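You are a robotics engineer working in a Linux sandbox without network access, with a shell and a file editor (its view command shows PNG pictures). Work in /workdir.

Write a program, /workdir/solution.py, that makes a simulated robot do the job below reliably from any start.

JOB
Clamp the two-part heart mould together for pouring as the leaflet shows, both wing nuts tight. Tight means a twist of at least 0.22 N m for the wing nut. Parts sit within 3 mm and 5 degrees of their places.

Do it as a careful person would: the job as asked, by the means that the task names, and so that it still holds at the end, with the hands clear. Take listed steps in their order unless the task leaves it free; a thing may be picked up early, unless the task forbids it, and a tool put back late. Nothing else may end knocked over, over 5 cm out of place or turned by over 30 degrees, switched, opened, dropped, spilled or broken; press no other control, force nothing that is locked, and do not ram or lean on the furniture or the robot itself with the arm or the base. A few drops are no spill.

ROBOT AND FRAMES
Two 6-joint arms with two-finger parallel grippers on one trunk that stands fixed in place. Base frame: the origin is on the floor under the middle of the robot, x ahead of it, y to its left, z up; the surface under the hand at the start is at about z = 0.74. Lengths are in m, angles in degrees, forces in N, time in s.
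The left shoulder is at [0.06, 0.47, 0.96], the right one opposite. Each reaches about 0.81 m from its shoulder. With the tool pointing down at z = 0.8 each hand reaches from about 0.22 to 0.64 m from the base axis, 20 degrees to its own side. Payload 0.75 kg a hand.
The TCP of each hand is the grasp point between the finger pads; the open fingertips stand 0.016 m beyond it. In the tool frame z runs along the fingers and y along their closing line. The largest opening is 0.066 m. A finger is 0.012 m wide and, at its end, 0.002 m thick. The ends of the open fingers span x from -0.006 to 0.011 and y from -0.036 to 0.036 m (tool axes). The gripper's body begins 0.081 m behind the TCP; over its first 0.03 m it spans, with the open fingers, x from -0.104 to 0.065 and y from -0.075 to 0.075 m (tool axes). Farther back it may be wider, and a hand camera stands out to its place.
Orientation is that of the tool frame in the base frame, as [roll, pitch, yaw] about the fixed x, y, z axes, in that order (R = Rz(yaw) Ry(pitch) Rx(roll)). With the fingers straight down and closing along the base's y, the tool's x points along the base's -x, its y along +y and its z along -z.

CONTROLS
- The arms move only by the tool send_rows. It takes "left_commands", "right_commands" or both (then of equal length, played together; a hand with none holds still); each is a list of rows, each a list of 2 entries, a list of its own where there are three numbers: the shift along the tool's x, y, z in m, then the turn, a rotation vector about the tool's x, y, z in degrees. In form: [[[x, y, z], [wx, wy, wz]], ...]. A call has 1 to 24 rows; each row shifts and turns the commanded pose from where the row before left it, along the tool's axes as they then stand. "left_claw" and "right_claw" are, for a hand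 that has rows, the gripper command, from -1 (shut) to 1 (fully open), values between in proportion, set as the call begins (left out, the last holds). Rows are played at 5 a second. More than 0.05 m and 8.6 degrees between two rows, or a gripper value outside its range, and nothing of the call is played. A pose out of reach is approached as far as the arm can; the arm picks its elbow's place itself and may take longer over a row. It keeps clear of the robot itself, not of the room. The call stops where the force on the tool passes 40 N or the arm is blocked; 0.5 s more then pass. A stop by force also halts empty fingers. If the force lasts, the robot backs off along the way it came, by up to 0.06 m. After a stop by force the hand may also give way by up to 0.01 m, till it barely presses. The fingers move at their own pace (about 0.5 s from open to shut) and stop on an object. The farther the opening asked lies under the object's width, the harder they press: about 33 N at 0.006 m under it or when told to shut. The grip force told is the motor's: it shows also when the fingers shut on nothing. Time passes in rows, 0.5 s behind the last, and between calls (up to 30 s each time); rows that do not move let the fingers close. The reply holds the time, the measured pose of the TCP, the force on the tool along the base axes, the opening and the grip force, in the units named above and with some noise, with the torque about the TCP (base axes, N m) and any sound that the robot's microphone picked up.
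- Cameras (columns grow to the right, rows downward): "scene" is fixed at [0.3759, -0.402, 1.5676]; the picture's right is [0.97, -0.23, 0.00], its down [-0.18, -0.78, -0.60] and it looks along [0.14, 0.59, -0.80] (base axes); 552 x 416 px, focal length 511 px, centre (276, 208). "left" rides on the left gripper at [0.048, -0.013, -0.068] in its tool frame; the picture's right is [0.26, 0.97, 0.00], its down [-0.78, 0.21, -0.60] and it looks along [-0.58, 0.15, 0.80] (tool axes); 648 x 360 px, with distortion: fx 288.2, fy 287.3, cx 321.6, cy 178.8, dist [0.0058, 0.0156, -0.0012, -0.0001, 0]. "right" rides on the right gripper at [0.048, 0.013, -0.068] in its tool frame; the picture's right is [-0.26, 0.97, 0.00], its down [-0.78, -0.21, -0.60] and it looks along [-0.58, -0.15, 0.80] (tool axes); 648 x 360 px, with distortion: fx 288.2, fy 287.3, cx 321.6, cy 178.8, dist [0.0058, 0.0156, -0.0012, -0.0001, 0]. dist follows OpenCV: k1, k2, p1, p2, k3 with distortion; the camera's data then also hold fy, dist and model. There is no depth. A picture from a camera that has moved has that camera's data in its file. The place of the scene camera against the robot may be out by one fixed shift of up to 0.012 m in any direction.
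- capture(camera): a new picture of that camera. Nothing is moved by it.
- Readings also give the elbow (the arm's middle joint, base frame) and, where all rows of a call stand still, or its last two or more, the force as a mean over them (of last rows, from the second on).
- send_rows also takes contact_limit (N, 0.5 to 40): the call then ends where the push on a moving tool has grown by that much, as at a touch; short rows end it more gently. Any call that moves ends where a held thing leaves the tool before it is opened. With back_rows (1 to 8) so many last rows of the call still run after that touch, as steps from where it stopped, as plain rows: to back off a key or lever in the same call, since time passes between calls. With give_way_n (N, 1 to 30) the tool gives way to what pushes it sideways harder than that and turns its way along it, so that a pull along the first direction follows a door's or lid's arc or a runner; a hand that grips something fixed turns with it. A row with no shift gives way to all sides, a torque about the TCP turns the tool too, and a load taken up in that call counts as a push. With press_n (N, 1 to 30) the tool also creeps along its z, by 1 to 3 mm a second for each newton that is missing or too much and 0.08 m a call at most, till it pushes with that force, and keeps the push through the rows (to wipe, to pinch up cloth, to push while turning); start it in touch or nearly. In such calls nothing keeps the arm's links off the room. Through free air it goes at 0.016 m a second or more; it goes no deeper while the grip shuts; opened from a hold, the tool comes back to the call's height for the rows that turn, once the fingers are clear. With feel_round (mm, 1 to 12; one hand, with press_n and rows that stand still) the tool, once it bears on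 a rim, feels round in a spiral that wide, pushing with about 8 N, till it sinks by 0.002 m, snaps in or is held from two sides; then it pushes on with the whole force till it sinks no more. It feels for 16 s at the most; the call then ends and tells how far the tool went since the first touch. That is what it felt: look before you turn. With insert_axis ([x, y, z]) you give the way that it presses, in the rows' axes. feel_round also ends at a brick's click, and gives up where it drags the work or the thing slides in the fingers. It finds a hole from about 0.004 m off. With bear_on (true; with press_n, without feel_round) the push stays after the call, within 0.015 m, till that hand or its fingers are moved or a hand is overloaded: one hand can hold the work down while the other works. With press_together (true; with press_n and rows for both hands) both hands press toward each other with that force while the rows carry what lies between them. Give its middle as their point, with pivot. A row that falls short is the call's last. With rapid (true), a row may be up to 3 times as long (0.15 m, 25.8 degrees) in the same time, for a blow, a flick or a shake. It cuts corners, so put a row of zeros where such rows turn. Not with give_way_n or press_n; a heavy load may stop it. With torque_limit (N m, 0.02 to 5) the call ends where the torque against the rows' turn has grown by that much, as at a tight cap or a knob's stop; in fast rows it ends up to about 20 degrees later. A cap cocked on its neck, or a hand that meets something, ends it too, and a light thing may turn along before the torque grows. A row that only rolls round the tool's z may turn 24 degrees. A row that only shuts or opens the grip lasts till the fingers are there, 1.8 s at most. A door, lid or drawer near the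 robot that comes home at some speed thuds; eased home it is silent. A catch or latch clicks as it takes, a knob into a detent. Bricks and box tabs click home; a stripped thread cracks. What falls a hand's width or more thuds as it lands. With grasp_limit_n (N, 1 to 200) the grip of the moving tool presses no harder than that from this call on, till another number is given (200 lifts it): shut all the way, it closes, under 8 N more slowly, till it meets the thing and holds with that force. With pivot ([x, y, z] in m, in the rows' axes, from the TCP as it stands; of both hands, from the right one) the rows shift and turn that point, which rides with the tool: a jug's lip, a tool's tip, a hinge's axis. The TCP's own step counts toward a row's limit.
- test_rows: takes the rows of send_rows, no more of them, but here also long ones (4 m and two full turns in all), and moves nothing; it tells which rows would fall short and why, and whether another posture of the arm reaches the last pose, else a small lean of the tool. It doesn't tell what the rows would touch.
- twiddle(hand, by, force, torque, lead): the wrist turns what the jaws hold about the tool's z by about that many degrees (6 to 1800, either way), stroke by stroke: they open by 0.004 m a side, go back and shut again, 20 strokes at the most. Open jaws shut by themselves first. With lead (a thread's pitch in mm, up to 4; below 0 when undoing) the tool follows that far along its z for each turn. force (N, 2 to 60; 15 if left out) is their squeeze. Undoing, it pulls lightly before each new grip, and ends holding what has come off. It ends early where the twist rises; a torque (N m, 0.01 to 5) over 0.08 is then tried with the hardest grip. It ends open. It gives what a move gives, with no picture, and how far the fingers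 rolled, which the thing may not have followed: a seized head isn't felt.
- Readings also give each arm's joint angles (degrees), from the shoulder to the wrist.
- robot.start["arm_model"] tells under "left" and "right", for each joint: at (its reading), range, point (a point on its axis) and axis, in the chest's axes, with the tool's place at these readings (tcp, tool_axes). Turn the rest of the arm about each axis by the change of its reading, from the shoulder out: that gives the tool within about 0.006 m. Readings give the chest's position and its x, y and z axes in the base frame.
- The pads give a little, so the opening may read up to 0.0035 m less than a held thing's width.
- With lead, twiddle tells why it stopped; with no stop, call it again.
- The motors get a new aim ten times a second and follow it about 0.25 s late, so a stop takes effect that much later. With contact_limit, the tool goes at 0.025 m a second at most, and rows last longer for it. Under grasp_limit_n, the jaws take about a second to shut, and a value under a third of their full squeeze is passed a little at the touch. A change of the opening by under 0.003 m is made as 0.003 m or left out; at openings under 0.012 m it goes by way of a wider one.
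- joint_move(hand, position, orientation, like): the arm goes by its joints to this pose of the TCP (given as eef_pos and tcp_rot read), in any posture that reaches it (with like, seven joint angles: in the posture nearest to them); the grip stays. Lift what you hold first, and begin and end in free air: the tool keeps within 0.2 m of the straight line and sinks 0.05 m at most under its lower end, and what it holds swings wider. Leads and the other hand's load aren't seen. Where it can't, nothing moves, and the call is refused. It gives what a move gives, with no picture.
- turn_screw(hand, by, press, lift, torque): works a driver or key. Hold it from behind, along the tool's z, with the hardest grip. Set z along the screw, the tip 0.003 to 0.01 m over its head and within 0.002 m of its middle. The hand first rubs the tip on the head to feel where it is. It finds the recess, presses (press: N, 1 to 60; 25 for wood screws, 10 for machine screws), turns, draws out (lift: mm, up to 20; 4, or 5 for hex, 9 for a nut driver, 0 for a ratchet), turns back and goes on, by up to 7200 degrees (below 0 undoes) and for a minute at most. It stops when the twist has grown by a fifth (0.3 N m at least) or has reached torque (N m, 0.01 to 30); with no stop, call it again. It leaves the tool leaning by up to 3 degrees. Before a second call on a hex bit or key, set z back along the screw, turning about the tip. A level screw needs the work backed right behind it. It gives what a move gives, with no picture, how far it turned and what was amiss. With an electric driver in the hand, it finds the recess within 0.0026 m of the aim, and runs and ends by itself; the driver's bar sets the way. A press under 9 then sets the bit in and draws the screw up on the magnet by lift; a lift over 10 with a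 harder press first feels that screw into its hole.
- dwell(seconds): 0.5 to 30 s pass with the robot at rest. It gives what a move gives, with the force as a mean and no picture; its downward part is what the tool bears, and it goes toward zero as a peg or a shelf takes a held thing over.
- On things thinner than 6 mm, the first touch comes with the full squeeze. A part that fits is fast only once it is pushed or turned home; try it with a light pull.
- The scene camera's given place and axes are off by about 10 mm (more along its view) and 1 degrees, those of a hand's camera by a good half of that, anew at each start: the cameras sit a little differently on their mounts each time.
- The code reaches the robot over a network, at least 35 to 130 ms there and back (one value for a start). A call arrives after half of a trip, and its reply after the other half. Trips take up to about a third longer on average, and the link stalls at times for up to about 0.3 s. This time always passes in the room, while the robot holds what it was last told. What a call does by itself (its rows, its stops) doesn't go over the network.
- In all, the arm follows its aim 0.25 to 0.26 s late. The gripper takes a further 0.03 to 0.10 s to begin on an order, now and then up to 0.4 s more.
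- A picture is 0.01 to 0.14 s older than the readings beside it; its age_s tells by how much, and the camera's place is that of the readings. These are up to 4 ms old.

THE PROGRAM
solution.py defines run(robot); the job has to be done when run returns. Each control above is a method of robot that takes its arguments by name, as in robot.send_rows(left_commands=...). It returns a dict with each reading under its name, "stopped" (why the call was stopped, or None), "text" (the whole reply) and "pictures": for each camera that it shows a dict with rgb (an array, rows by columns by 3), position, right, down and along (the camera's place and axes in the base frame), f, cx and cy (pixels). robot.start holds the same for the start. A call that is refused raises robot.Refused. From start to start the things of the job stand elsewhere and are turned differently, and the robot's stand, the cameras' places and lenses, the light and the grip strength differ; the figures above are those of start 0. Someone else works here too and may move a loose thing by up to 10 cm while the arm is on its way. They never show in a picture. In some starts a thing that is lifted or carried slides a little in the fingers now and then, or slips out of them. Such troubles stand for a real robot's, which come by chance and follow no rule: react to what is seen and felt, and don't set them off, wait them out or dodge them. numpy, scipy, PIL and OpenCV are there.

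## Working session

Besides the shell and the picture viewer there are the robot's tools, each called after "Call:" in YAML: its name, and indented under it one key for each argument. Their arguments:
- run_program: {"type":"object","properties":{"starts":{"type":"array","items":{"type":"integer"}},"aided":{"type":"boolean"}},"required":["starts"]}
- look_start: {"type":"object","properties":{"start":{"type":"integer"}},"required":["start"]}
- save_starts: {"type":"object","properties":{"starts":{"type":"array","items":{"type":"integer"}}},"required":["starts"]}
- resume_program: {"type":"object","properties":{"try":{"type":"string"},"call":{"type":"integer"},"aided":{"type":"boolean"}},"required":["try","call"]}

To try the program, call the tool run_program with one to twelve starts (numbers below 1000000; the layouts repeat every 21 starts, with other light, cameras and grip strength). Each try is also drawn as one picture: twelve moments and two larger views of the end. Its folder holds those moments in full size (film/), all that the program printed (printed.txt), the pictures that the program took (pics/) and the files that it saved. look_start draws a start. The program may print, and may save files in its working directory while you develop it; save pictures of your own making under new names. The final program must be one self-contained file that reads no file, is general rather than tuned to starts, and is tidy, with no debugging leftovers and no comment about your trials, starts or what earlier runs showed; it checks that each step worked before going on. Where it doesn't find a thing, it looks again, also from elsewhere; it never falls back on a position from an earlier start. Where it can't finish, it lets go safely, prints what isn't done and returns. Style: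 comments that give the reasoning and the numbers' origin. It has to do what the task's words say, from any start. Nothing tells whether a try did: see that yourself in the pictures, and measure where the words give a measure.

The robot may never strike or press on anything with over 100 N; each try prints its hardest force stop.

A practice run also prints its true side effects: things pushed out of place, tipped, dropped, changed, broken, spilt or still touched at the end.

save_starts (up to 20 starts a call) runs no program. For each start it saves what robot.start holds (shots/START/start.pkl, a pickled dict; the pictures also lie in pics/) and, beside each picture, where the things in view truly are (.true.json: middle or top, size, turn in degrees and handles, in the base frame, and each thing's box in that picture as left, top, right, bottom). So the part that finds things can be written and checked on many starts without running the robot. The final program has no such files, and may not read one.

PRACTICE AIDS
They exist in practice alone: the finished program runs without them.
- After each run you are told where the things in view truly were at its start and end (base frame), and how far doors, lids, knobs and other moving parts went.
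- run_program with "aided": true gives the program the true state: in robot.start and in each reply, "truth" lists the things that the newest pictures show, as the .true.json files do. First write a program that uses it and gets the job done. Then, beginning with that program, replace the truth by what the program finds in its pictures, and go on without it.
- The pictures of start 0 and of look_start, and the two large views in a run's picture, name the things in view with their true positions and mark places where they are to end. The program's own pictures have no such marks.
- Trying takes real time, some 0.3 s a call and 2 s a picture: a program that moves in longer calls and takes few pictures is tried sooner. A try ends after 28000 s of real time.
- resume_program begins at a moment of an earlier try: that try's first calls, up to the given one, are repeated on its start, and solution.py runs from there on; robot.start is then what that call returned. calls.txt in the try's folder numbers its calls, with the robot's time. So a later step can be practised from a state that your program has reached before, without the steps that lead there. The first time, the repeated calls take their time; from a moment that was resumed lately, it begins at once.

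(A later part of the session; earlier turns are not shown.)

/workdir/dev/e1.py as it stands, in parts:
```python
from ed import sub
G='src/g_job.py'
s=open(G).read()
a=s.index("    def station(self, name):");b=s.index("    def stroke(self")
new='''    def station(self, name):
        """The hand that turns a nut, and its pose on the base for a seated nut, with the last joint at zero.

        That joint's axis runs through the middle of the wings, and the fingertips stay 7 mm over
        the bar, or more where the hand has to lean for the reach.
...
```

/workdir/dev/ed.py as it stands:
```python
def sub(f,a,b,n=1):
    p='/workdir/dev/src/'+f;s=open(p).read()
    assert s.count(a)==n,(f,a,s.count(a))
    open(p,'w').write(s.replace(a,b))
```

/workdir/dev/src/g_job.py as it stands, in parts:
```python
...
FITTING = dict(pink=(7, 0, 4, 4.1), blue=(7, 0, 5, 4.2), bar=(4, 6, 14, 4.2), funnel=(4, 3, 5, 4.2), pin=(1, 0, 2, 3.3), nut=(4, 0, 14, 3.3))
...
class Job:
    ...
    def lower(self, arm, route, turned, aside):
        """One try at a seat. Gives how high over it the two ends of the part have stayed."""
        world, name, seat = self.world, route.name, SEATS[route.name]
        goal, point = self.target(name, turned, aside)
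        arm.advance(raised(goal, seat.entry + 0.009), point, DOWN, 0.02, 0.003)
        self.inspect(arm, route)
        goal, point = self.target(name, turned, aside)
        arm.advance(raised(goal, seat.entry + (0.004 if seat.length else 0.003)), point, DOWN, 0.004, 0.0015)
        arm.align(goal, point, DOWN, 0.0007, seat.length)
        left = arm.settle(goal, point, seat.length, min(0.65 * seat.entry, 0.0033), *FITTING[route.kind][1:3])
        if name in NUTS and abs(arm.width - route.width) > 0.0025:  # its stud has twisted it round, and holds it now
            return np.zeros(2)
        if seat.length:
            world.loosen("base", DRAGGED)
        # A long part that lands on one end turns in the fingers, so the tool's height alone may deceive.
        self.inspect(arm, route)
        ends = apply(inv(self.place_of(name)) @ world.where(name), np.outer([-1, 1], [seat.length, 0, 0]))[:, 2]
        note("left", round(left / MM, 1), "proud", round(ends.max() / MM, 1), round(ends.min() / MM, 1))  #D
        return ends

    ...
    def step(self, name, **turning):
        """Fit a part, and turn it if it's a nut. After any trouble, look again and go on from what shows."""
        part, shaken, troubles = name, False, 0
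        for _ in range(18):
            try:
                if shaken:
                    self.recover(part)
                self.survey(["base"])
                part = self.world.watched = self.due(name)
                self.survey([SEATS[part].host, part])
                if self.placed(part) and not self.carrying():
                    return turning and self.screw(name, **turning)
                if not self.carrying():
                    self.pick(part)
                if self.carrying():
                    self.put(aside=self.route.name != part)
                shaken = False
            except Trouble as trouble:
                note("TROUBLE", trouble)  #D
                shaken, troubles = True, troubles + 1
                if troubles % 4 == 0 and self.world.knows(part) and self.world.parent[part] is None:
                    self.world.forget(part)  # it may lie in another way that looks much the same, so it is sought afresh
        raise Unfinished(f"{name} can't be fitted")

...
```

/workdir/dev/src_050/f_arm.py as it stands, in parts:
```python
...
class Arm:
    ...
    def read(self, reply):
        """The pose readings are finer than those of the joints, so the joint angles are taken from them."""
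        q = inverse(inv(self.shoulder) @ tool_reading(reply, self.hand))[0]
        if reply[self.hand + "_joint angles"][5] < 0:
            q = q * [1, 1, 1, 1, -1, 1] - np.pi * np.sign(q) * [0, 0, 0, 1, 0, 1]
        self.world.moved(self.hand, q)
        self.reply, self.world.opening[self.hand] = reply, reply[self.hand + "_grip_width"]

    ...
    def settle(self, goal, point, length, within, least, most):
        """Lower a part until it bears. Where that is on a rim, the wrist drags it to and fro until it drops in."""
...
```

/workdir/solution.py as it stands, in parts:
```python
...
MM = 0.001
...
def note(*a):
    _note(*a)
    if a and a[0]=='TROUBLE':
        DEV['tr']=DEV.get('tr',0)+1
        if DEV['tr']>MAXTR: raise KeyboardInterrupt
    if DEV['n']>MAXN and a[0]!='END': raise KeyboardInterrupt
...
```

```bash
cd /workdir/dev; cp -r src src_052; cat src/a_geom.py src/b_models.py; sed -n 60,250p src/c_vision.py
```

```text
import contextlib
import copy
import itertools

import cv2
import numpy as np
from scipy.spatial import ConvexHull
from scipy.spatial.transform import Rotation

rad, deg = np.radians, np.degrees
MM = 0.001
TABLE = 0.74
HANDS = ("left", "right")


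def grid(*axes):
    return np.array(list(itertools.product(*axes)), float)


# ---------------------------------------------------------------- frames
# A pose is a 4 x 4 matrix. Most helpers also take stacks of poses.

def turn(axis, angle):
    """Turn about the x, y or z axis (0, 1, 2) by an angle in radians."""
    T = np.tile(np.eye(4), np.shape(angle) + (1, 1))
    i, j = (axis + 1) % 3, (axis + 2) % 3
    T[..., i, i] = T[..., j, j] = np.cos(angle)
    T[..., j, i] = np.sin(angle)
    T[..., i, j] = -np.sin(angle)
    return T


def shift(x=0.0, y=0.0, z=0.0):
    T = np.tile(np.eye(4), np.broadcast(x, y, z).shape + (1, 1))
    T[..., 0, 3], T[..., 1, 3], T[..., 2, 3] = x, y, z
    return T


def frame(position, R):
    T = shift(*position)
    T[:3, :3] = R
    return T


def inv(T):
    out = np.zeros_like(T)
    out[..., :3, :3] = T[..., :3, :3].swapaxes(-1, -2)
    out[..., :3, 3:] = -out[..., :3, :3] @ T[..., :3, 3:]
    out[..., 3, 3] = 1
    return out


def apply(T, points):
    return points @ T[..., :3, :3].swapaxes(-1, -2) + T[..., None, :3, 3]


def twist(v):
    """Pose from a shift and a rotation vector."""
    return frame(v[:3], cv2.Rodrigues(np.array(v[3:], float))[0])


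def untwist(T):
    return np.r_[T[:3, 3], Rotation.from_matrix(T[:3, :3]).as_rotvec()]


def raised(T, dz):
    return shift(z=dz) @ T


def on_table(x, y, yaw):
    return shift(x, y, TABLE) @ turn(2, yaw)


def pointing_down(x, y, z, yaw, pitch=0):
    return shift(x, y, z) @ turn(2, rad(yaw)) @ turn(1, np.pi - rad(pitch))


HALF_TURN = turn(2, np.pi)


# ---------------------------------------------------------------- arm kinematics
# Link lengths as robot.start["arm_model"] gives them: an upper arm of 0.3 m with the elbow 0.06 m
# to its side, a forearm of 0.3 m, and three wrist axes that meet 0.2 m behind the TCP.

UPPER, KNEE, FORE, HAND = np.hypot(0.3, 0.06), np.arctan2(0.06, 0.3), 0.3, 0.1998


def forward(q):
    """Tool pose in the shoulder's frame."""
    elbow = turn(2, q[..., 0]) @ turn(1, q[..., 1] + KNEE) @ shift(z=UPPER)
    wrist = elbow @ turn(1, q[..., 2] - KNEE) @ shift(z=FORE)
    return wrist @ turn(2, q[..., 3]) @ turn(1, q[..., 4]) @ turn(2, q[..., 5]) @ shift(z=HAND)


def inverse(T):
    """Joint angles (elbow up, wrist bent down) and the wrist's distance from the shoulder."""
    W = T[..., :3, 3] - T[..., :3, 2] * HAND
    d = np.linalg.norm(W, axis=-1)
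    q0 = np.arctan2(W[..., 1], W[..., 0])
    slope = np.arctan2(np.hypot(W[..., 0], W[..., 1]), W[..., 2])
    q1 = slope - KNEE - np.arccos(np.clip((UPPER**2 + d * d - FORE**2) / (2 * UPPER * d), -1, 1))
    q2 = slope - q1 + np.arccos(np.clip((FORE**2 + d * d - UPPER**2) / (2 * FORE * d), -1, 1))
    M = turn(1, -q1 - q2) @ turn(2, -q0) @ T
    q3 = np.arctan2(M[..., 1, 2], M[..., 0, 2])
    q5 = np.arctan2(M[..., 2, 1], -M[..., 2, 0])
    return np.stack([q0, q1, q2, q3, np.arccos(np.clip(M[..., 2, 2], -1, 1)), q5], -1), d


def friction_band(q, payload):
    """Middle and half width of the band of (command - reading) in which each joint stands still.

    The middle is the sag of the soft joints under the links' weight, the width is their friction,
    which grows with that load. Masses and gains are fitted to the joints' readings in free motion.
    """
    waist = turn(2, q[0])
    elbow = (waist @ turn(1, q[1] + KNEE))[:3, 2] * UPPER
    fore = waist @ turn(1, q[1] + q[2])
    wrist = elbow + fore[:3, 2] * FORE
    rolled = fore @ turn(2, q[3])
    along = (rolled @ turn(1, q[4]))[:3, 2]
    masses = [(0.8, elbow * 0.65), (0.32, elbow + (wrist - elbow) * 0.35),
              (0.41, elbow + (wrist - elbow) * 0.8), (0.71, wrist + along * 0.1), (payload, wrist + along * 0.22)]
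    axes = [(np.zeros(3), waist[:3, 1], 0), (elbow, waist[:3, 1], 1), (wrist, fore[:3, 2], 3), (wrist, rolled[:3, 1], 3)]
    load = np.zeros(6)
    for j, (point, axis, first) in enumerate(axes, 1):
        load[j] = sum(np.cross(c - point, [0, 0, -9.81 * m]) @ axis for m, c in masses[first:])
    middle = -load * rad([0, 0.145, 0.17, 1.6, 0.8, 0])
    half = rad([0.12, 0.25, 0.2, 0.12, 0.25, 0.12]) + np.abs(load) * rad([0, 0.075, 0.07, 0, 0, 0])
    return middle, half


# ---------------------------------------------------------------- shapes
# Sizes are in mm, measured from close pictures of the parts. A part's origin is the middle of its
# underside, x runs along its length and z up, as it sits in the finished mould.

# An edge ends the part's colour, leads into the dark, or is any contrast. Polished steel is grey only
# on the faces that mirror the room above, so the edges of a MIRROR piece are those of these faces.
OUTLINE, HOLE, SHEEN, MIRROR = range(4)


def ring(r, z, x=0.0):
    a = np.arange(24) * np.pi / 12
    r *= 1.006  # so that the polygon's sides straddle the circle
    return np.c_[x + r * np.cos(a), r * np.sin(a), np.full(24, z)]


def lathe(profile, x=0.0):
    return np.vstack([ring(r, z, x) for r, z in profile])


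def rounded(length, width, r, z):
    corners = [np.c_[sx * (length / 2 - r) + r * np.cos(a), sy * (width / 2 - r) + r * np.sin(a), np.full(4, z)]
               for k, (sx, sy) in enumerate([(1, 1), (-1, 1), (-1, -1), (1, -1)])
               for a in [(k + np.linspace(0, 1, 4)) * np.pi / 2]]
    return np.vstack(corners)


def slab(length, width, r, bottom, top):
    return np.vstack([rounded(length, width, r, bottom), rounded(length, width, r, top)])


def creases(V):
    """The edges of a convex piece, each run both ways: start, end, and the normals of the faces to its left and right."""
    hull, edges = ConvexHull(V), []
    for corners, neighbours, normal in zip(hull.simplices, hull.neighbors, hull.equations[:, :3]):
        for k, other in enumerate(hull.equations[neighbours, :3]):
            a, b, c = V[np.roll(corners, -k - 1)]
            if normal @ other < 0.9999:
                edges.append([a, b, normal, other] if np.cross(b - a, c - a) @ normal > 0 else [b, a, normal, other])
    return np.swapaxes(edges, 0, 1)


class Shape:
    """Convex pieces, each with the kind of edge its outline makes, and further lines that show."""

    def __init__(self, colour, pieces, lines=(), middle=0.0):
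        self.colour = colour
        self.pieces = [(V * MM, kind) for V, kind in pieces]
        self.lines = [(V * MM, kind, np.cos(rad(within))) for V, kind, within in lines]
        self.faces = [np.unique(ConvexHull(V).equations.round(7), axis=0) for V, _ in self.pieces]
        self.creases = {k: creases(V) for k, (V, kind) in enumerate(self.pieces) if kind == MIRROR}
        self.corners = np.vstack([part[0] for part in self.pieces + self.lines])
        self.middle = np.array([0, 0, middle * MM])
        self.radius = np.linalg.norm(self.corners - self.middle, axis=1).max()

    def squeezed(self, width):
        """The same shape, pressed together along y."""
        other, scale = copy.copy(self), [1, width / np.ptp(self.corners[:, 1]), 1]
        other.pieces, other.lines = ([(V * scale, *rest) for V, *rest in parts] for parts in (self.pieces, self.lines))
        return other


def loop(points):
    return np.vstack([points, points[:1]])


def hole(r, z, x=0.0, within=75):
    """The rim of a hole, which shows from within so many degrees of straight above."""
    return loop(ring(r, z, x))[::-1], HOLE, within


def wing(side):
    edge = [(6.7, 2.6), (11.1, 3.3), (19.2, 11.9), (18.8, 18), (16.9, 20.6), (13.9, 21.2), (10.5, 19.8), (5.9, 9.8)]
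    return np.array([(side * x, y, z) for x, z in edge for y in (-1.7, 1.7)])


STUD, STUD_TOP, PIN_HOLE = 78, 69, 31  # studs and pin holes lie this far either side of the middle
FENCE = [grid(s * np.array(xs), ys, [12, 17]) for s in (-1, 1)
         for xs, ys in [([60, 63], [-32, 32]), ([30, 60], [29, 32]), ([30, 60], [-29, -32])]]
STUDS = [lathe([(3.8, 12), (3.8, STUD_TOP - 1), (2.9, STUD_TOP)], s * STUD) for s in (-1, 1)]
RAILS = [grid([44 * s, 56 * s], [-30, 30], [2.5, 12]) for s in (-1, 1)]
SHAPES = {
    # The studs and the plate's sides mirror what is round them, so only its top face is an outline.
    "base": Shape("grey", [(V, None) for V in [slab(194, 90, 0.3, 0, 12)] + FENCE + STUDS],
                  [(loop(rounded(194, 90, 0.3, 12)), OUTLINE, 90)], middle=12),
    # The pin holes begin on the floor of the hearts, 6 mm under the top.
    "pink": Shape("pink", [(slab(118, 56, 3.5, 0, 20), OUTLINE)], [hole(3.14, 14, s * PIN_HOLE, 45) for s in (-1, 1)], 10),
    "blue": Shape("blue", [(slab(118, 56, 3.4, 0, 18), OUTLINE)],
                  [hole(3.64, 18, s * PIN_HOLE) for s in (-1, 1)] + [hole(6.27, 18)], 9),
    "bar": Shape("brown", [(slab(188, 44, 6.5, 0, 8), OUTLINE)], [hole(4.63, 8, s * STUD) for s in (-1, 1)] + [hole(7.08, 8)], 4),
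    "block": Shape("tan", [(slab(150, 50, 4.4, 0, 20), OUTLINE)], middle=10),
    "rest": Shape(None, [(V, None) for V in [slab(130, 60, 1, 0, 2.5)] + RAILS], middle=6),  # the bar starts out on it
    "pin": Shape("brass", [(lathe([(2, 0), (3, 1), (3, 33), (2, 34)]), OUTLINE)], [(loop(ring(2, 34)), SHEEN, 80)], 17),
    "nut": Shape("grey", [(V, MIRROR) for V in (lathe([(8.3, 0), (6.85, 9.25)]), wing(-1), wing(1))], middle=10),
    "funnel": Shape("orange", [(lathe([(6.5, 15), (24, 40), (24, 50)]), OUTLINE), (lathe([(5.5, 0), (5.5, 15)]), OUTLINE)],
                    [hole(21.8, 50), hole(3.8, 12.5, within=24)], 30),
}


def finger(points, side, opening):
    """Points of one finger, given from its pad outward, in the tool's frame (mm)."""
    return np.array(points, float) * [1, side, 1] + [0, side * opening / 2 / MM, 0]


# Measured from the hand cameras' pictures: the wedge of a finger, and the shelf it stands on.
FINGER_TIP = [(8.2, 0, 16.5), (-1.8, 0, 16.5), (8.2, 2, 16.5), (-1.8, 2, 16.5)]
FINGER_ROOT = [(-22, 5.5, -39.5), (-22, 20, -39.5), (16.3, 19.7, -24.5), (19, 4, -30), (-26, 6, -50), (20, 6, -50), (20, 28, -45)]
FINGER_SHELF = [(19, 6, -33), (19, 150, -33), (-10, 6, -45), (-10, 150, -45), (25, 6, -52), (25, 150, -52)]


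def finger_edges(opening):
    """The three straight edges of each finger that stand out in the hand's own picture."""
    front, back, outer = np.array(FINGER_TIP[:3])
    edges = [(front, back), (back, np.array(FINGER_ROOT[0])), (np.array(FINGER_ROOT[2]), outer)]
    ends = [(a + 0.12 * (b - a), a + 0.88 * (b - a)) for a, b in edges]
    return Shape("dark", [], [(finger(e, side, opening)[::side], OUTLINE, 180) for e in ends for side in (-1, 1)])

    def sample(self, image, pixels):
        """The image's values at an array of pixels; zero outside the picture."""
        flat = np.clip(pixels, -99, 9999).astype(np.float32).reshape(-1, 2)
        rows = np.resize(flat, (len(flat) // 512 + 1, 512, 2))
        values = cv2.remap(image, rows, None, cv2.INTER_LINEAR)
        return values.reshape(-1, *image.shape[2:])[:len(flat)].reshape(pixels.shape[:-1] + image.shape[2:])

    def paint(self, image, points, value):
        """Fill the outline of a convex piece, given in the camera's frame."""
        pixels = np.clip(self.project(points), -5000, 5000).astype(np.float32)
        cv2.fillConvexPoly(image, np.round(cv2.convexHull(pixels) * 8).astype(np.int32), value, shift=3)

    def hide_fingers(self, tool, opening):
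        self.clear[:] = 1
        for piece, side in itertools.product((FINGER_TIP + FINGER_ROOT, FINGER_SHELF), (-1, 1)):
            self.paint(self.clear, apply(tool, finger(piece, side, opening) * MM), 0)
        self.clear, self.cache = cv2.erode(self.clear, np.ones((7, 7)), borderValue=0), {}

    def keep_only(self, colour):
        self.colours, self.cache, self.rgb = {colour: self.colours[colour]}, {}, None

    def blurred(self, colour, blur):
        if (colour, blur) not in self.cache:
            image = self.clear if colour is None else self.colours[colour] * self.clear
            self.cache[colour, blur] = cv2.GaussianBlur(image, (0, 0), 0.6 * blur)
        return self.cache[colour, blur]


def crossed(faces, points, eye, beyond=False):
    """Whether the line of sight to each point (or on past it) runs through a convex piece."""
    way = eye - points
    length = np.linalg.norm(way, axis=1, keepdims=True)
    rate = way / length @ faces[:, :3].T * (-1 if beyond else 1)
    room = -(points @ faces[:, :3].T + faces[:, 3] + 0.3 * MM)
    t = room / np.where(np.abs(rate) < 1e-9, 1e-9, rate)
    return np.where(rate < 0, t, 0).max(1).clip(0) < np.minimum(np.where(rate > 0, t, 1).min(1), length[:, 0])


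def bright_edges(a, b, left, right, eye, up):
    """The edges round those faces of a polished piece that mirror the room rather than the table."""
    view = eye - (a + b) / 2
    view /= np.linalg.norm(view, axis=1, keepdims=True)
    facing = [(normal * view).sum(1) for normal in (left, right)]
    rising = [2 * f * (normal @ up) - view @ up for f, normal in zip(facing, (left, right))]  # the mirrored line of sight
    dull = (facing[1] <= 0) | (rising[1] < 0) & ((left * right).sum(1) < 0.8)
    use = (facing[0] > 0) & (rising[0] > 0) & dull
    return (a[use], b[use]) if use.any() else (a[:1], b[:1])


def contour(shape, pose, picture, others=(), count=220):
    """Points on the edges that a shape shows at a pose in the camera's frame.

    Gives the points (shape's frame), their outward normals in the picture, the kinds of edge and
    which of them are in view. `others` are the (shape, pose) that may stand in front.
    """
    eye = inv(pose)[:3, 3]
    paths = [(V[:-1], V[1:], kind, -1) for V, kind, steep in shape.lines if eye[2] - V[0, 2] >= steep * np.linalg.norm(eye - V.mean(0))]
    for k, (V, kind) in enumerate(shape.pieces):
        if kind == MIRROR:
            paths.append((*bright_edges(*shape.creases[k], eye, picture.up @ pose[:3, :3]), kind, k))
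        elif kind is not None:
            hull = cv2.convexHull(picture.project(apply(pose, V)).astype(np.float32), returnPoints=False).ravel()
            paths.append((V[hull], V[np.roll(hull, 1)], kind, k))
    a, b = (np.vstack([path[end] for path in paths]) for end in (0, 1))
    kinds, owners = (np.repeat([path[column] for path in paths], [len(path[0]) for path in paths]) for column in (2, 3))
    length = np.linalg.norm(b - a, axis=1) + 1e-9
    total = np.cumsum(length)
    step = max(total[-1] / count, 2 * pose[2, 3] / picture.f[0])  # no closer than two pixels
    at = np.arange(step / 2, total[-1], step)
    i = np.searchsorted(total, at)
    tangents = (b - a)[i] / length[i, None]
    points, kinds, owners = b[i] - (total[i] - at)[:, None] * tangents, kinds[i], owners[i]
    own = np.ones(len(points), bool)
    for k, faces in enumerate(shape.faces):
        inner = crossed(faces, points, eye) | (crossed(faces, points, eye, beyond=True) & (kinds != SHEEN) & (owners >= 0))
        own &= ~inner | (owners == k) | (kinds == HOLE)
    points, tangents, kinds = points[own], tangents[own], kinds[own]
    seen = apply(pose, points)
    pixels = picture.project(seen)
    along = picture.project(apply(pose, points + 1e-4 * tangents)) - pixels
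    along /= np.linalg.norm(along, axis=1, keepdims=True) + 1e-12
    visible = (picture.sample(picture.clear, pixels) > 0.99) & (seen[:, 2] > 0.02)
    for other, T in others:
        for faces in other.faces if visible.any() else ():
            visible[visible] = ~crossed(faces, apply(inv(T), seen[visible]), inv(T)[:3, 3])
    return points, np.c_[-along[:, 1], along[:, 0]], kinds, visible


def find_edges(picture, colour, pixels, normals, kinds, reach):
    """Offset along each normal of the best edge of its kind within reach, and whether there is one.

    The colour maps choose the edge; the plain gradient places it, as blur doesn't bias that.
    """
    t = np.arange(-round(2 * reach) - 6, round(2 * reach) + 7) / 2
    line = pixels[:, None] + t[:, None] * normals[:, None]
    side = np.c_[-normals[:, 1], normals[:, 0]][:, None]
    rgb = sum(picture.sample(picture.rgb, line + k * side) for k in (-1, 0, 1)) / 3
    own = picture.sample(picture.colours[colour], line)
    gradient = np.linalg.norm(rgb[:, 6:-4] - rgb[:, 4:-6], axis=2)
    inner, outer = own[:, 2:-10], own[:, 10:-2]
    darker = (rgb[:, 3:-9] - rgb[:, 9:-3]).sum(2) / (rgb[:, 3:-9].sum(2) + 30)
    ends, dims = inner - outer, inner * np.minimum(4 * darker, 1)
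    fits = np.choose(kinds[:, None], [ends, dims, 1.0, np.maximum(ends, dims - 0.3)])
    strength = gradient[:, 1:-1]
    peak = (strength >= gradient[:, :-2]) & (strength > gradient[:, 2:]) & (strength > 7) & (fits > 0.2)
    score = np.where(peak, fits * np.sqrt(strength) * np.exp(-0.7 * (t[6:-6] / reach) ** 2), 0)
    rows, best = np.arange(len(pixels)), score.argmax(1)
    before, at, after = (gradient[rows, best + k] for k in range(3))
    between = 0.25 * (before - after) / np.minimum(before - 2 * at + after, -1e-6)
    found = score[rows, best] > 0
    return np.where(found, t[6:-6][best] + between, 0), found


def nudged(pose, v):
    """The pose shifted and turned about its own origin, in the axes of its parent."""
    R = Rotation.from_rotvec(v[..., 3:]).as_matrix()
    out = np.tile(pose, v.shape[:-1] + (1, 1))
    out[..., :3, :3], out[..., :3, 3] = R @ pose[:3, :3], pose[:3, 3] + v[..., :3]
    return out


def difference(pose, start):
    return np.r_[pose[:3, 3] - start[:3, 3], Rotation.from_matrix(pose[:3, :3] @ start[:3, :3].T).as_rotvec()]


class Sighting:
    """A shape's pose in a picture, fitted to its edges under a prior (expected, spread)."""

    def __init__(self, picture, shape, expected, spread, others=(), start=None, reaches=(3, 2)):
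        self.pose = expected if start is None else start
        self.count = self.hits = self.support = self.in_view = self.surprise = 0
        for reach in reaches:
            points, normals, kinds, visible = contour(shape, self.pose, picture, others)
            if visible.sum() < 8:
                self.count = self.hits = self.support = 0
                return
            points, normals, kinds = points[visible], normals[visible], kinds[visible]
            pixels = picture.project(apply(self.pose, points))
            offset, found = find_edges(picture, shape.colour, pixels, normals, kinds, reach)
            edges = pixels + offset[:, None] * normals
            scale, swell = max(0.3 * reach, 0.5), 0.0
            for _ in range(4):
                seen = apply(self.pose, points)
                error = ((edges - picture.project(seen)) * normals).sum(1)
                slope = normals * picture.f / seen[:, 2:]
                slope = np.c_[slope, -(slope * seen[:, :2]).sum(1) / seen[:, 2]]
                J = np.c_[slope, np.cross(seen - self.pose[:3, 3], slope)]
                # Neighbouring edge points err together, so each counts as if it were good to a pixel.
                weight = found / (1 + ((error - swell) / scale) ** 2) / max(1, scale**2)
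                # Glare or shadow swells all edges alike, by some 0.25 px. That must not pass for depth.
                total, mean = weight.sum() + 0.25**-2, weight @ J
                self.information = J.T @ (J * weight[:, None]) - np.outer(mean, mean) / total
                self.pull = J.T @ (weight * error) - mean * (weight @ error) / total
                off = difference(self.pose, expected)
                goal = spread @ np.linalg.solve(np.eye(6) + self.information @ spread, self.pull + self.information @ off)
                self.pose, self.pull = nudged(expected, goal), self.pull - self.information @ (goal - off)
                error = error - J @ (goal - off)
                swell = weight @ error / total
        match = found * np.exp(-0.5 * ((error - swell) / 0.8) ** 2)
        self.count, self.hits, self.in_view = len(match), match.sum(), visible.mean()
        self.support = self.hits / self.count
        self.surprise = goal @ self.pull
        self.marks = pixels, match  #D

    def trusted(self):
        return self.support > 0.45 and self.hits > 14 and self.surprise < 30

    def score(self):
        return self.support * self.in_view**0.5


def outline_scores(picture, shape, poses, blur, others=(), against=None):
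    """For poses near the first: the share of its outline that has the right colours on both sides."""
    points, normals, kinds, visible = contour(shape, poses[0], picture, others, count=70)
    use = np.isin(kinds, (OUTLINE, MIRROR)) & (visible if against is None else True)
    if use.sum() < 4:
        return np.zeros(len(poses))
    pixels, across = picture.project(apply(poses, points[use])), normals[use] * 1.3 * blur
    own = picture.blurred(shape.colour, blur)
    outside = picture.sample(picture.blurred(against, blur), pixels + across)
    if against is None:
        outside -= picture.sample(own, pixels + across)
    return (picture.sample(own, pixels - across) * outside).mean(1)
```

```bash
cd /workdir/dev; cat > header.txt <<'E'
"""Clamp the two-part heart mould together as its leaflet shows.

The order is: pink half into the base's fence, both core pins, blue half, bar, both wing nuts, funnel.

The arms' readings are off by millimetres and degrees, more than the parts' play allows. So one Kalman
filter holds the poses of all parts together with the errors of both arms and their cameras, and it is
fed by fitting the parts' edges to the hand cameras' pictures. A planner chooses hand and grasp from a
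height map of the table, and sets a part down on the way where one grip won't do. Each step is checked
by a picture, and whatever has slipped, moved or stuck is sought again and fitted anew.
"""

E
cat > /tmp/e.py <<'E'
from ed import sub
sub('g_job.py','''        left = arm.settle(goal, point, seat.length, min(0.65 * seat.entry, 0.0033), *FITTING[route.kind][1:3])
''','''        arm.settle(goal, point, seat.length, min(0.65 * seat.entry, 0.0033), *FITTING[route.kind][1:3])
''')
sub('g_job.py','''note("left", round(left / MM, 1), "proud",''','''note("proud",''')
sub('g_job.py','''                note("TROUBLE", trouble)  #D
''','''                note("TROUBLE", trouble)  #D
                print(f"Trying again: {trouble}.")
''')
E
PYTHONPATH=. python /tmp/e.py
cat > final.py <<'E'
#!/usr/bin/env python3
import glob,ast,re,collections
src=open('/workdir/dev/header.txt').read()+''.join(l for f in sorted(glob.glob('/workdir/dev/src/*.py')) for l in open(f) if not l.rstrip().endswith('#D'))
open('/workdir/solution.py','w').write(src)
t=ast.parse(src)
loads=collections.Counter(n.id for n in ast.walk(t) if isinstance(n,ast.Name) and isinstance(n.ctx,ast.Load))
attrs=collections.Counter(n.attr for n in ast.walk(t) if isinstance(n,ast.Attribute) and isinstance(n.ctx,ast.Load))
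for n in ast.walk(t):
    if isinstance(n,(ast.FunctionDef,ast.ClassDef)) and not loads[n.name] and not attrs[n.name] and n.name not in('run','__init__'): print('unused def',n.name)
    if isinstance(n,ast.Attribute) and isinstance(n.ctx,ast.Store) and not attrs[n.attr]: print('unused attr',n.attr,n.lineno)
    if isinstance(n,ast.Name) and isinstance(n.ctx,ast.Store) and not loads[n.id] and n.id!='_': print('unused name',n.id,n.lineno)
    if isinstance(n,ast.FunctionDef):
        L={m.id for m in ast.walk(n) if isinstance(m,ast.Name) and isinstance(m.ctx,ast.Load)}
        S={m.id for m in ast.walk(n) if isinstance(m,ast.Name) and isinstance(m.ctx,ast.Store)}|{a.arg for a in n.args.args}
        if S-L-{'_','self'}: print('unused local',n.name,S-L-{'_','self'})
import builtins
defined={n.id for n in ast.walk(t) if isinstance(n,ast.Name) and isinstance(n.ctx,ast.Store)}|{n.name for n in ast.walk(t) if isinstance(n,(ast.FunctionDef,ast.ClassDef,ast.ExceptHandler))}|{a.arg for a in ast.walk(t) if isinstance(a,ast.arg)}|{(a.asname or a.name) for a in ast.walk(t) if isinstance(a,ast.alias)}|set(dir(builtins))
print('undefined',set(loads)-defined)
L=src.split('\n');print(len(L),'lines; longest',max(map(len,L)),'; >140:',[i+1 for i,l in enumerate(L) if len(l)>140])
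for i,l in enumerate(L):
    if re.search(r'#D|note\(|truth|\btrial|\bstarts?\b.*\d|earlier run|open\(|pickle',l) and ('#' in l or 'note' in l or 'open(' in l or 'truth' in l): print(i+1,l)
E
chmod +x final.py; ./final.py; cat src/f_arm.py | sed -n 36,245p | grep -v "#D"
```

```text
unused local assemble {'label'}
undefined set()
2097 lines; longest 149 ; >140: [307, 938, 941, 1146, 1576, 1857]
93 # Link lengths as robot.start["arm_model"] gives them: an upper arm of 0.3 m with the elbow 0.06 m
1475             if not up and not down and np.abs(end - start).max() < rad(12):  # a short step needs no more room than its ends have
1723         start = raised(goal, arm.miss(goal, PADS)[2] - 0.003)  # the soft joints turn these 3 mm into some 3 N

class Arm:
    """Drives one arm by its joints, with the sag and the friction of each joint allowed for."""

    def __init__(self, robot, world, hand):
        self.robot, self.world, self.hand = robot, world, hand
        self.shoulder = shoulder_of(robot.start, hand)
        self.mirror = np.array([-1, 1, 1, -1, 1, -1] if hand == "left" else [1] * 6)  # how the readings count each joint
        self.read(robot.start)
        self.command = self.q

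    @property
    def q(self):
        return self.world.q[self.hand]

    @property
    def tool(self):
        return self.world.where(self.hand)

    @property
    def width(self):
        return self.world.opening[self.hand]

    def band(self, q):
        return friction_band(q, 0.2 * (self.world.held(self.hand) in SOFT))

    def read(self, reply):
        """The pose readings are finer than those of the joints, so the joint angles are taken from them."""
        q = inverse(inv(self.shoulder) @ tool_reading(reply, self.hand))[0]
        if reply[self.hand + "_joint angles"][5] < 0:
            q = q * [1, 1, 1, 1, -1, 1] - np.pi * np.sign(q) * [0, 0, 0, 1, 0, 1]
        self.world.moved(self.hand, q)
        self.reply, self.world.opening[self.hand] = reply, reply[self.hand + "_grip_width"]

    def call(self, control, **arguments):
        """Gives whether the call ran to its end."""
        try:
            self.read(getattr(self.robot, control)(**arguments))
        except self.robot.Refused as refusal:
            raise Refusal(f"{control} was refused: {refusal}") from refusal
        stopped, held = self.reply["stopped"], self.world.held(self.hand)
        if stopped:
            self.command = self.q
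        if held and self.width < 0.002:
            self.world.forget(held)
            raise Trouble(f"{held} slipped out")
        if stopped and (held or "passed its limit" in stopped):
            raise Trouble(stopped)
        return not stopped

    def aim(self, command, halvings=3):
        """A long move that the robot refuses may still be possible in parts."""
        T, like = self.shoulder @ forward(command), np.insert(deg(command) * self.mirror, 2, 0)
        before, self.command = self.command, command
        try:
            return self.call("joint_move", hand=self.hand, position=T[:3, 3].tolist(), like=like.tolist(),
                             orientation=Rotation.from_matrix(T[:3, :3]).as_euler("xyz", degrees=True).tolist())
        except Refusal:
            self.command = before
            if halvings == 0:
                self.world.shunned += [(self.hand, command)] * 3
                raise
            self.aim((before + command) / 2, halvings - 1)
            return self.aim(command, halvings - 1)

    def roll(self, angle, opening, pace=23, **limits):
        """Set the fingers, then turn the last joint alone by so many degrees, `pace` of them in a row."""
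        count = min(int(np.ceil(abs(angle) / pace)), 21)
        rows = [[[0, 0, 0], [0, 0, 0]]] * 3 + [[[0, 0, 0], [0, 0, angle / max(count, 1)]]] * count
        self.command = self.command + rad([0, 0, 0, 0, 0, angle])
        claw = float(np.clip(2 * opening / WIDEST - 1, -1, 1))
        return self.call("send_rows", **{self.hand + "_commands": rows, self.hand + "_claw": claw}, **limits)

    def grip(self, opening):
        if abs(self.width - opening) > 0.002:
            self.roll(0, opening)

    def look(self, survey=False):
        """Gives the names of the things that a new picture shows."""
        self.call("dwell", seconds=0.5)  # the soft joints settle only after a move has returned
        return self.world.see(self.hand, self.robot.capture(camera=self.hand)["pictures"][self.hand], survey)

    def goto(self, q):
        """A joint that is to move is sent to the edge of its friction band, the others keep their strain."""
        middle, half = self.band(q)
        way, strained = q - self.q, np.clip(self.command - self.q - middle, -half, half)
        return self.aim(q + middle + np.where(np.abs(way) > rad(0.04), np.sign(way) * half, strained))

    def joints(self, tool):
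        """Joint angles for a pose in free air, drawn toward the shoulder and kept within the joints' ranges."""
        toward = np.r_[self.shoulder[:2, 3] - tool[:2, 3], 0]
        q, reach = self.world.joints_for(self.hand, shift(*np.outer(toward / np.linalg.norm(toward), np.arange(0, 0.2, 0.002))) @ tool)
        q = q[np.argmax((reach < 0.599) & (q[:, 1] < rad(68.5)))]
        return np.clip(q, rad([-170, -100, 5, -170, 3, -171]), rad([170, 68.5, 172, 170, 123, 171]))

    def travel(self, goal):
        """Go to a pose by the lowest way that clears everything, since a slip from low down does no harm."""
        relief, name = Relief(self.world), self.world.held(self.hand)
        load = apply(self.world.pose[name], bulk(kind_of(name))) if name else np.zeros((0, 3))
        ways, start, end = [], self.q, self.joints(goal)
        for up, down in sorted(itertools.product([0, 0.03, 0.06, 0.1, 0.15, 0.22], repeat=2), key=sum):
            way = [start] + [self.joints(raised(T, dz)) for T, dz in ((self.tool, up), (goal, down)) if dz] + [end]
            legs = [relief.gap_in_passing(self.world.tool_at(self.hand, np.linspace(a, b, 25)), self.width, load)
                    for a, b in zip(way, way[1:])]
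            gap = legs[1 if up else 0].min()
            if not up and not down and np.abs(end - start).max() < rad(12):  # a short step needs no more room than its ends have
                gap += max(0, 0.015 - min(legs[0][0], legs[0][-1]))
            ways.append((min(gap, 0.012), way))
            if gap >= 0.012:
                break
        gap, way = max(ways, key=lambda w: w[0])
        for q in way[1:]:
            self.goto(q)

    def withdraw(self, way, distances):
        """Move along a straight line. A short first step takes up the joints' slack, which would bend the line."""
        start = self.tool
        for distance in distances:
            self.goto(self.joints(shift(*way * distance) @ start))

    def miss(self, goal, point, q=None):
        """Shift of a point of the tool from where the goal has it, and the tool's turn from the goal's."""
        return difference(self.world.tool_at(self.hand, self.q if q is None else q) @ shift(*point), goal @ shift(*point))

    def solve(self, goal, point, joints, weights):
        """The joint angles that come nearest to the goal when only some joints move."""
        q = self.q.copy()
        for _ in range(3):
            error = weights @ self.miss(goal, point, q)
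            J = np.array([weights @ self.miss(goal, point, q + 1e-5 * np.eye(6)[j]) - error for j in joints]).T / 1e-5
            q[joints] -= np.linalg.lstsq(J, error, rcond=None)[0]
        return q

    def steer(self, goal, point):
        """The waist sticks and slips by a millimetre, so the wrist makes up for its small errors."""
        q = self.joints(goal)
        if abs(q[0] - self.q[0]) < rad(0.22) and np.abs(q - self.q).max() < rad(5):
            q = np.clip(self.solve(goal, point, [1, 2, 3, 4, 5], np.diag([1, 1, 1, 0.02, 0.02, 0.02])), q - rad(3), q + rad(3))
        self.goto(q)

    def align(self, goal, point, way, tolerance, length=0.0):
        """Bring a point of the tool onto its line of approach. The wrist's joints have the finest steps."""
        weights = across(way, length)
        for _ in range(6):
            miss = self.miss(goal, point)
            error = np.linalg.norm(weights @ miss)
            if error < tolerance:
                break
            if error > 0.003 or np.linalg.norm(miss[3:]) > rad(2):
                self.steer(shift(*way * (miss[:3] @ way)) @ goal, point)
            else:
                self.aim(self.command + self.solve(goal, point, [3, 4, 5], weights) - self.q)

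    def advance(self, goal, point, way, step, within=0.001, nudges=1):
        """Close in on a pose along a line, in measured steps. Gives the distance left where something stops the tool.

        Sent far beyond an obstacle, the soft wrist would give way sideways. So a stalled arm is only
        nudged down, by about 2 N.
        """
        stalls, left = 0, -self.miss(goal, point)[:3] @ way
        while left > within and stalls <= nudges:
            if stalls:
                self.aim(self.command + rad([0, 0.22, 0.12, 0, 0, 0]))
            else:
                self.steer(shift(*way * min(step - left, 0)) @ goal, point)
            before, left = left, -self.miss(goal, point)[:3] @ way
            stalls = stalls + 1 if before - left < 0.0006 else 0
        return left

    def settle(self, goal, point, length, within, least, most):
        """Lower a part until it bears. Where that is on a rim, the wrist drags it to and fro until it drops in."""
        def sink(aside):
            return self.advance(shift(*aside, -0.0035) @ goal, point, DOWN, 0.003, nudges=0) - 0.0035

        lowest = left = sink([0, 0])
        drag, k = 0.001, 0
        while k < least or left > within and k < most:
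            k += 1
            # Steps by the golden angle cross the middle each time, and cover a disc of 2 mm radius evenly.
            aside, start = 0.00055 * np.sqrt(k) * np.array([np.cos(2.4 * k), np.sin(2.4 * k)]), self.miss(goal, point)[:2]
            way, spin = aside - start, 0.001 * np.sin(1.5 * k) / length if length else 0
            pulled = np.r_[aside + drag * way / np.linalg.norm(way), 0, 0, 0, spin]
            q = self.solve(nudged(goal @ shift(*point), pulled) @ shift(*-point), point, [3, 4, 5], across(DOWN, length))
            middle, half = self.band(q)
            self.aim(np.r_[self.command[:3] + rad([0, 0.015, 0]), (q + middle + np.sign(q - self.q) * half)[3:]])
            miss, before = self.miss(goal, point), left
            # The wrist yields about 1 mm to a newton, so it has to aim beyond the spot by as much as the rim drags.
            left, drag = miss[2], np.clip(drag + 0.6 * (aside - miss[:2]) @ way / np.linalg.norm(way), 0, 0.0035)
            if before - left > 0.001:
                left = sink(miss[:2])
            if length and left < lowest - 0.001:  # a slab that has begun to enter is worth some more
                lowest, most = left, max(most, k + 3)
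        if k:  # take the wrist's strain off the part
            self.aim(np.r_[self.command[:3], (self.q + self.band(self.q)[0])[3:]])
        return left
```

```bash
cd /workdir/dev; for n in 307 938 941 1146 1576 1857; do sed -n ${n}p ../solution.py; done; sed -n '/def follow(/,/def follow_mould/p' src/d_world.py | grep -v "#D" | head -60
```

```text
            "pink": washed_out(soft(red - 0.14 + 0.12 * glare, 0.08) * soft(blue + 0.25 * red, 0.08), clipped[..., 0] * soft(blue + 0.08, 0.05)),
        """Where a loose thing isn't sought. The leaflet, which is clutter on the map, has pictures of all parts, and a nut at a stud isn't loose."""
                or name in self.last and place[0] > PLATFORM + 0.04 and self.clutter[tuple(((place - MAP_CORNER) / CELL).astype(int))] > 0.05
                [(turn(2, np.pi / 2) @ grasp((0, 0, 15), a, d, f), c) for a in range(0, 181, 5) for f in (0, 1) for d, c in [(5.5, 0), (4, 1)]],
FITTING = dict(pink=(7, 0, 4, 4.1), blue=(7, 0, 5, 4.2), bar=(4, 6, 14, 4.2), funnel=(4, 3, 5, 4.2), pin=(1, 0, 2, 3.3), nut=(4, 0, 14, 3.3))
        unsure = spread([seat.play, seat.play, dict(bar=1.5, funnel=2, nut=0).get(route.kind, 0.2)], [0.4, 0.4, 12 if name in NUTS else 0.5])
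    def follow(self, picture, camera, name):
        shape, parent, watched = self.shape(name), self.parent[name], name == self.watched
        if not self.framed(picture, camera, name) or self.mistakable(camera, name):
            return False
        sighting = other = self.sight(picture, camera, name, shape)
        if sighting.support < (0.9 if watched else 0.6) or sighting.surprise > 30:
            # Beside the place where it is expected, try one that a push or a slip may have left it in.
            in_hand, at_seat = (SWUNG, PROUD) if name in PINS else (SLIPPED, SPUN if self.on_stud(name) else ASKEW)
            fallen = name in (*SLABS[1:], "funnel") and name in self.last and sighting.support < 0.8
            upset = in_hand if parent in HANDS else at_seat if parent else SHOVED + LEANING * fallen
            other = self.sight(picture, camera, name, shape, (name, upset))
            better = other.hits > (1.12 if watched and upset is not PROUD else 1.4) * sighting.hits + 6 or sighting.surprise > 30
            if better and other.trusted() and (watched or other.support > 0.75 and other.in_view > 0.5):
                sighting = other
                self.loosen(name, upset)
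        if watched and name in NUTS and parent is None and 0.25 < sighting.support < 0.65 and self.tumbled(picture, camera, name, sighting):
            return True
        absent = sighting.count > 30 and sighting.in_view > 0.35 and max(sighting.support, other.support) < 0.3
        # The edges of a heart and of its hole bear out up to half of a pin that isn't there.
        shown = sighting.trusted() and (sighting.support > 0.6 or name not in PINS or parent != "pink")
        if shown:
            if watched or sighting.support > 0.6:
                self.fuse(camera, name, sighting, sighting.floor)
            self.misses[name], self.proof[name] = 0, max(self.proof[name], sighting.score())
        elif absent and (parent is None or name in PINS and parent not in HANDS and all(map(self.knows, SLABS))):  # a lost one may hide it
            self.misses[name] += 1
            if self.misses[name] == 2:
                self.forget(name)
        return shown

    def tumbled(self, picture, camera, name, sighting):
        """The wings of a nut that has tipped over on its hub still fit the old pose. A fresh search has to beat that fit."""
        before = self.state()
        self.forget(name)
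        self.proof[name] = sighting.score()
        found = self.discover(picture, camera, name)
        if not found:
            self.restore(before)
        return found

    def perches(self, name):
        """The free places on other things where this one fits: (that thing, pose on it, variances)."""
        places, snug = [], spread([0.5, 0.5, 0.3], 1)
        if name in PINS:  # the holes at either end of the block
            places += [("block", shift(x * MM, 0, 8 * MM), snug) for x in (-45, -5, 5, 45)]
        if name in NUTS and name in self.last:  # anywhere along its stud
            places += [("base", SEATS[name].pose @ shift(z=z * MM) @ turn(2, rad(yaw)), spread([0.4, 0.4, 1.5], [4 * (z > 0)] * 2 + [9]))
                       for z, yaw in grid([3, 0, -3, -6], np.arange(0, 180, 20))]
        elif name in SEATS and name in self.last:
            places += [(SEATS[name].host, SEATS[name].pose, snug)]
        taken = [self.where(other)[:3, 3] for other in self.things() if kind_of(other) == kind_of(name)]
        places = [(place, (self.where(place[0]) @ place[1])[:3, 3]) for place in places if self.knows(place[0])]
        # An empty hole can pass for a pin seen end on, so a lost thing is only sought on perches near where it was.
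        return [place for place, point in places if all(np.linalg.norm(point - other) > 0.02 for other in taken)
                and (name not in self.last or np.linalg.norm(point[:2] - self.last[name][:2, 3]) < 0.12)]

    def patches(self, picture, camera, name):
        """Size in pixels and line of sight of each patch of a thing's colour that no known thing explains."""
        eye, colour = self.where(camera), shape_of(name).colour
        mask = (picture.colours[colour] * picture.clear > 0.55).astype(np.uint8)
```

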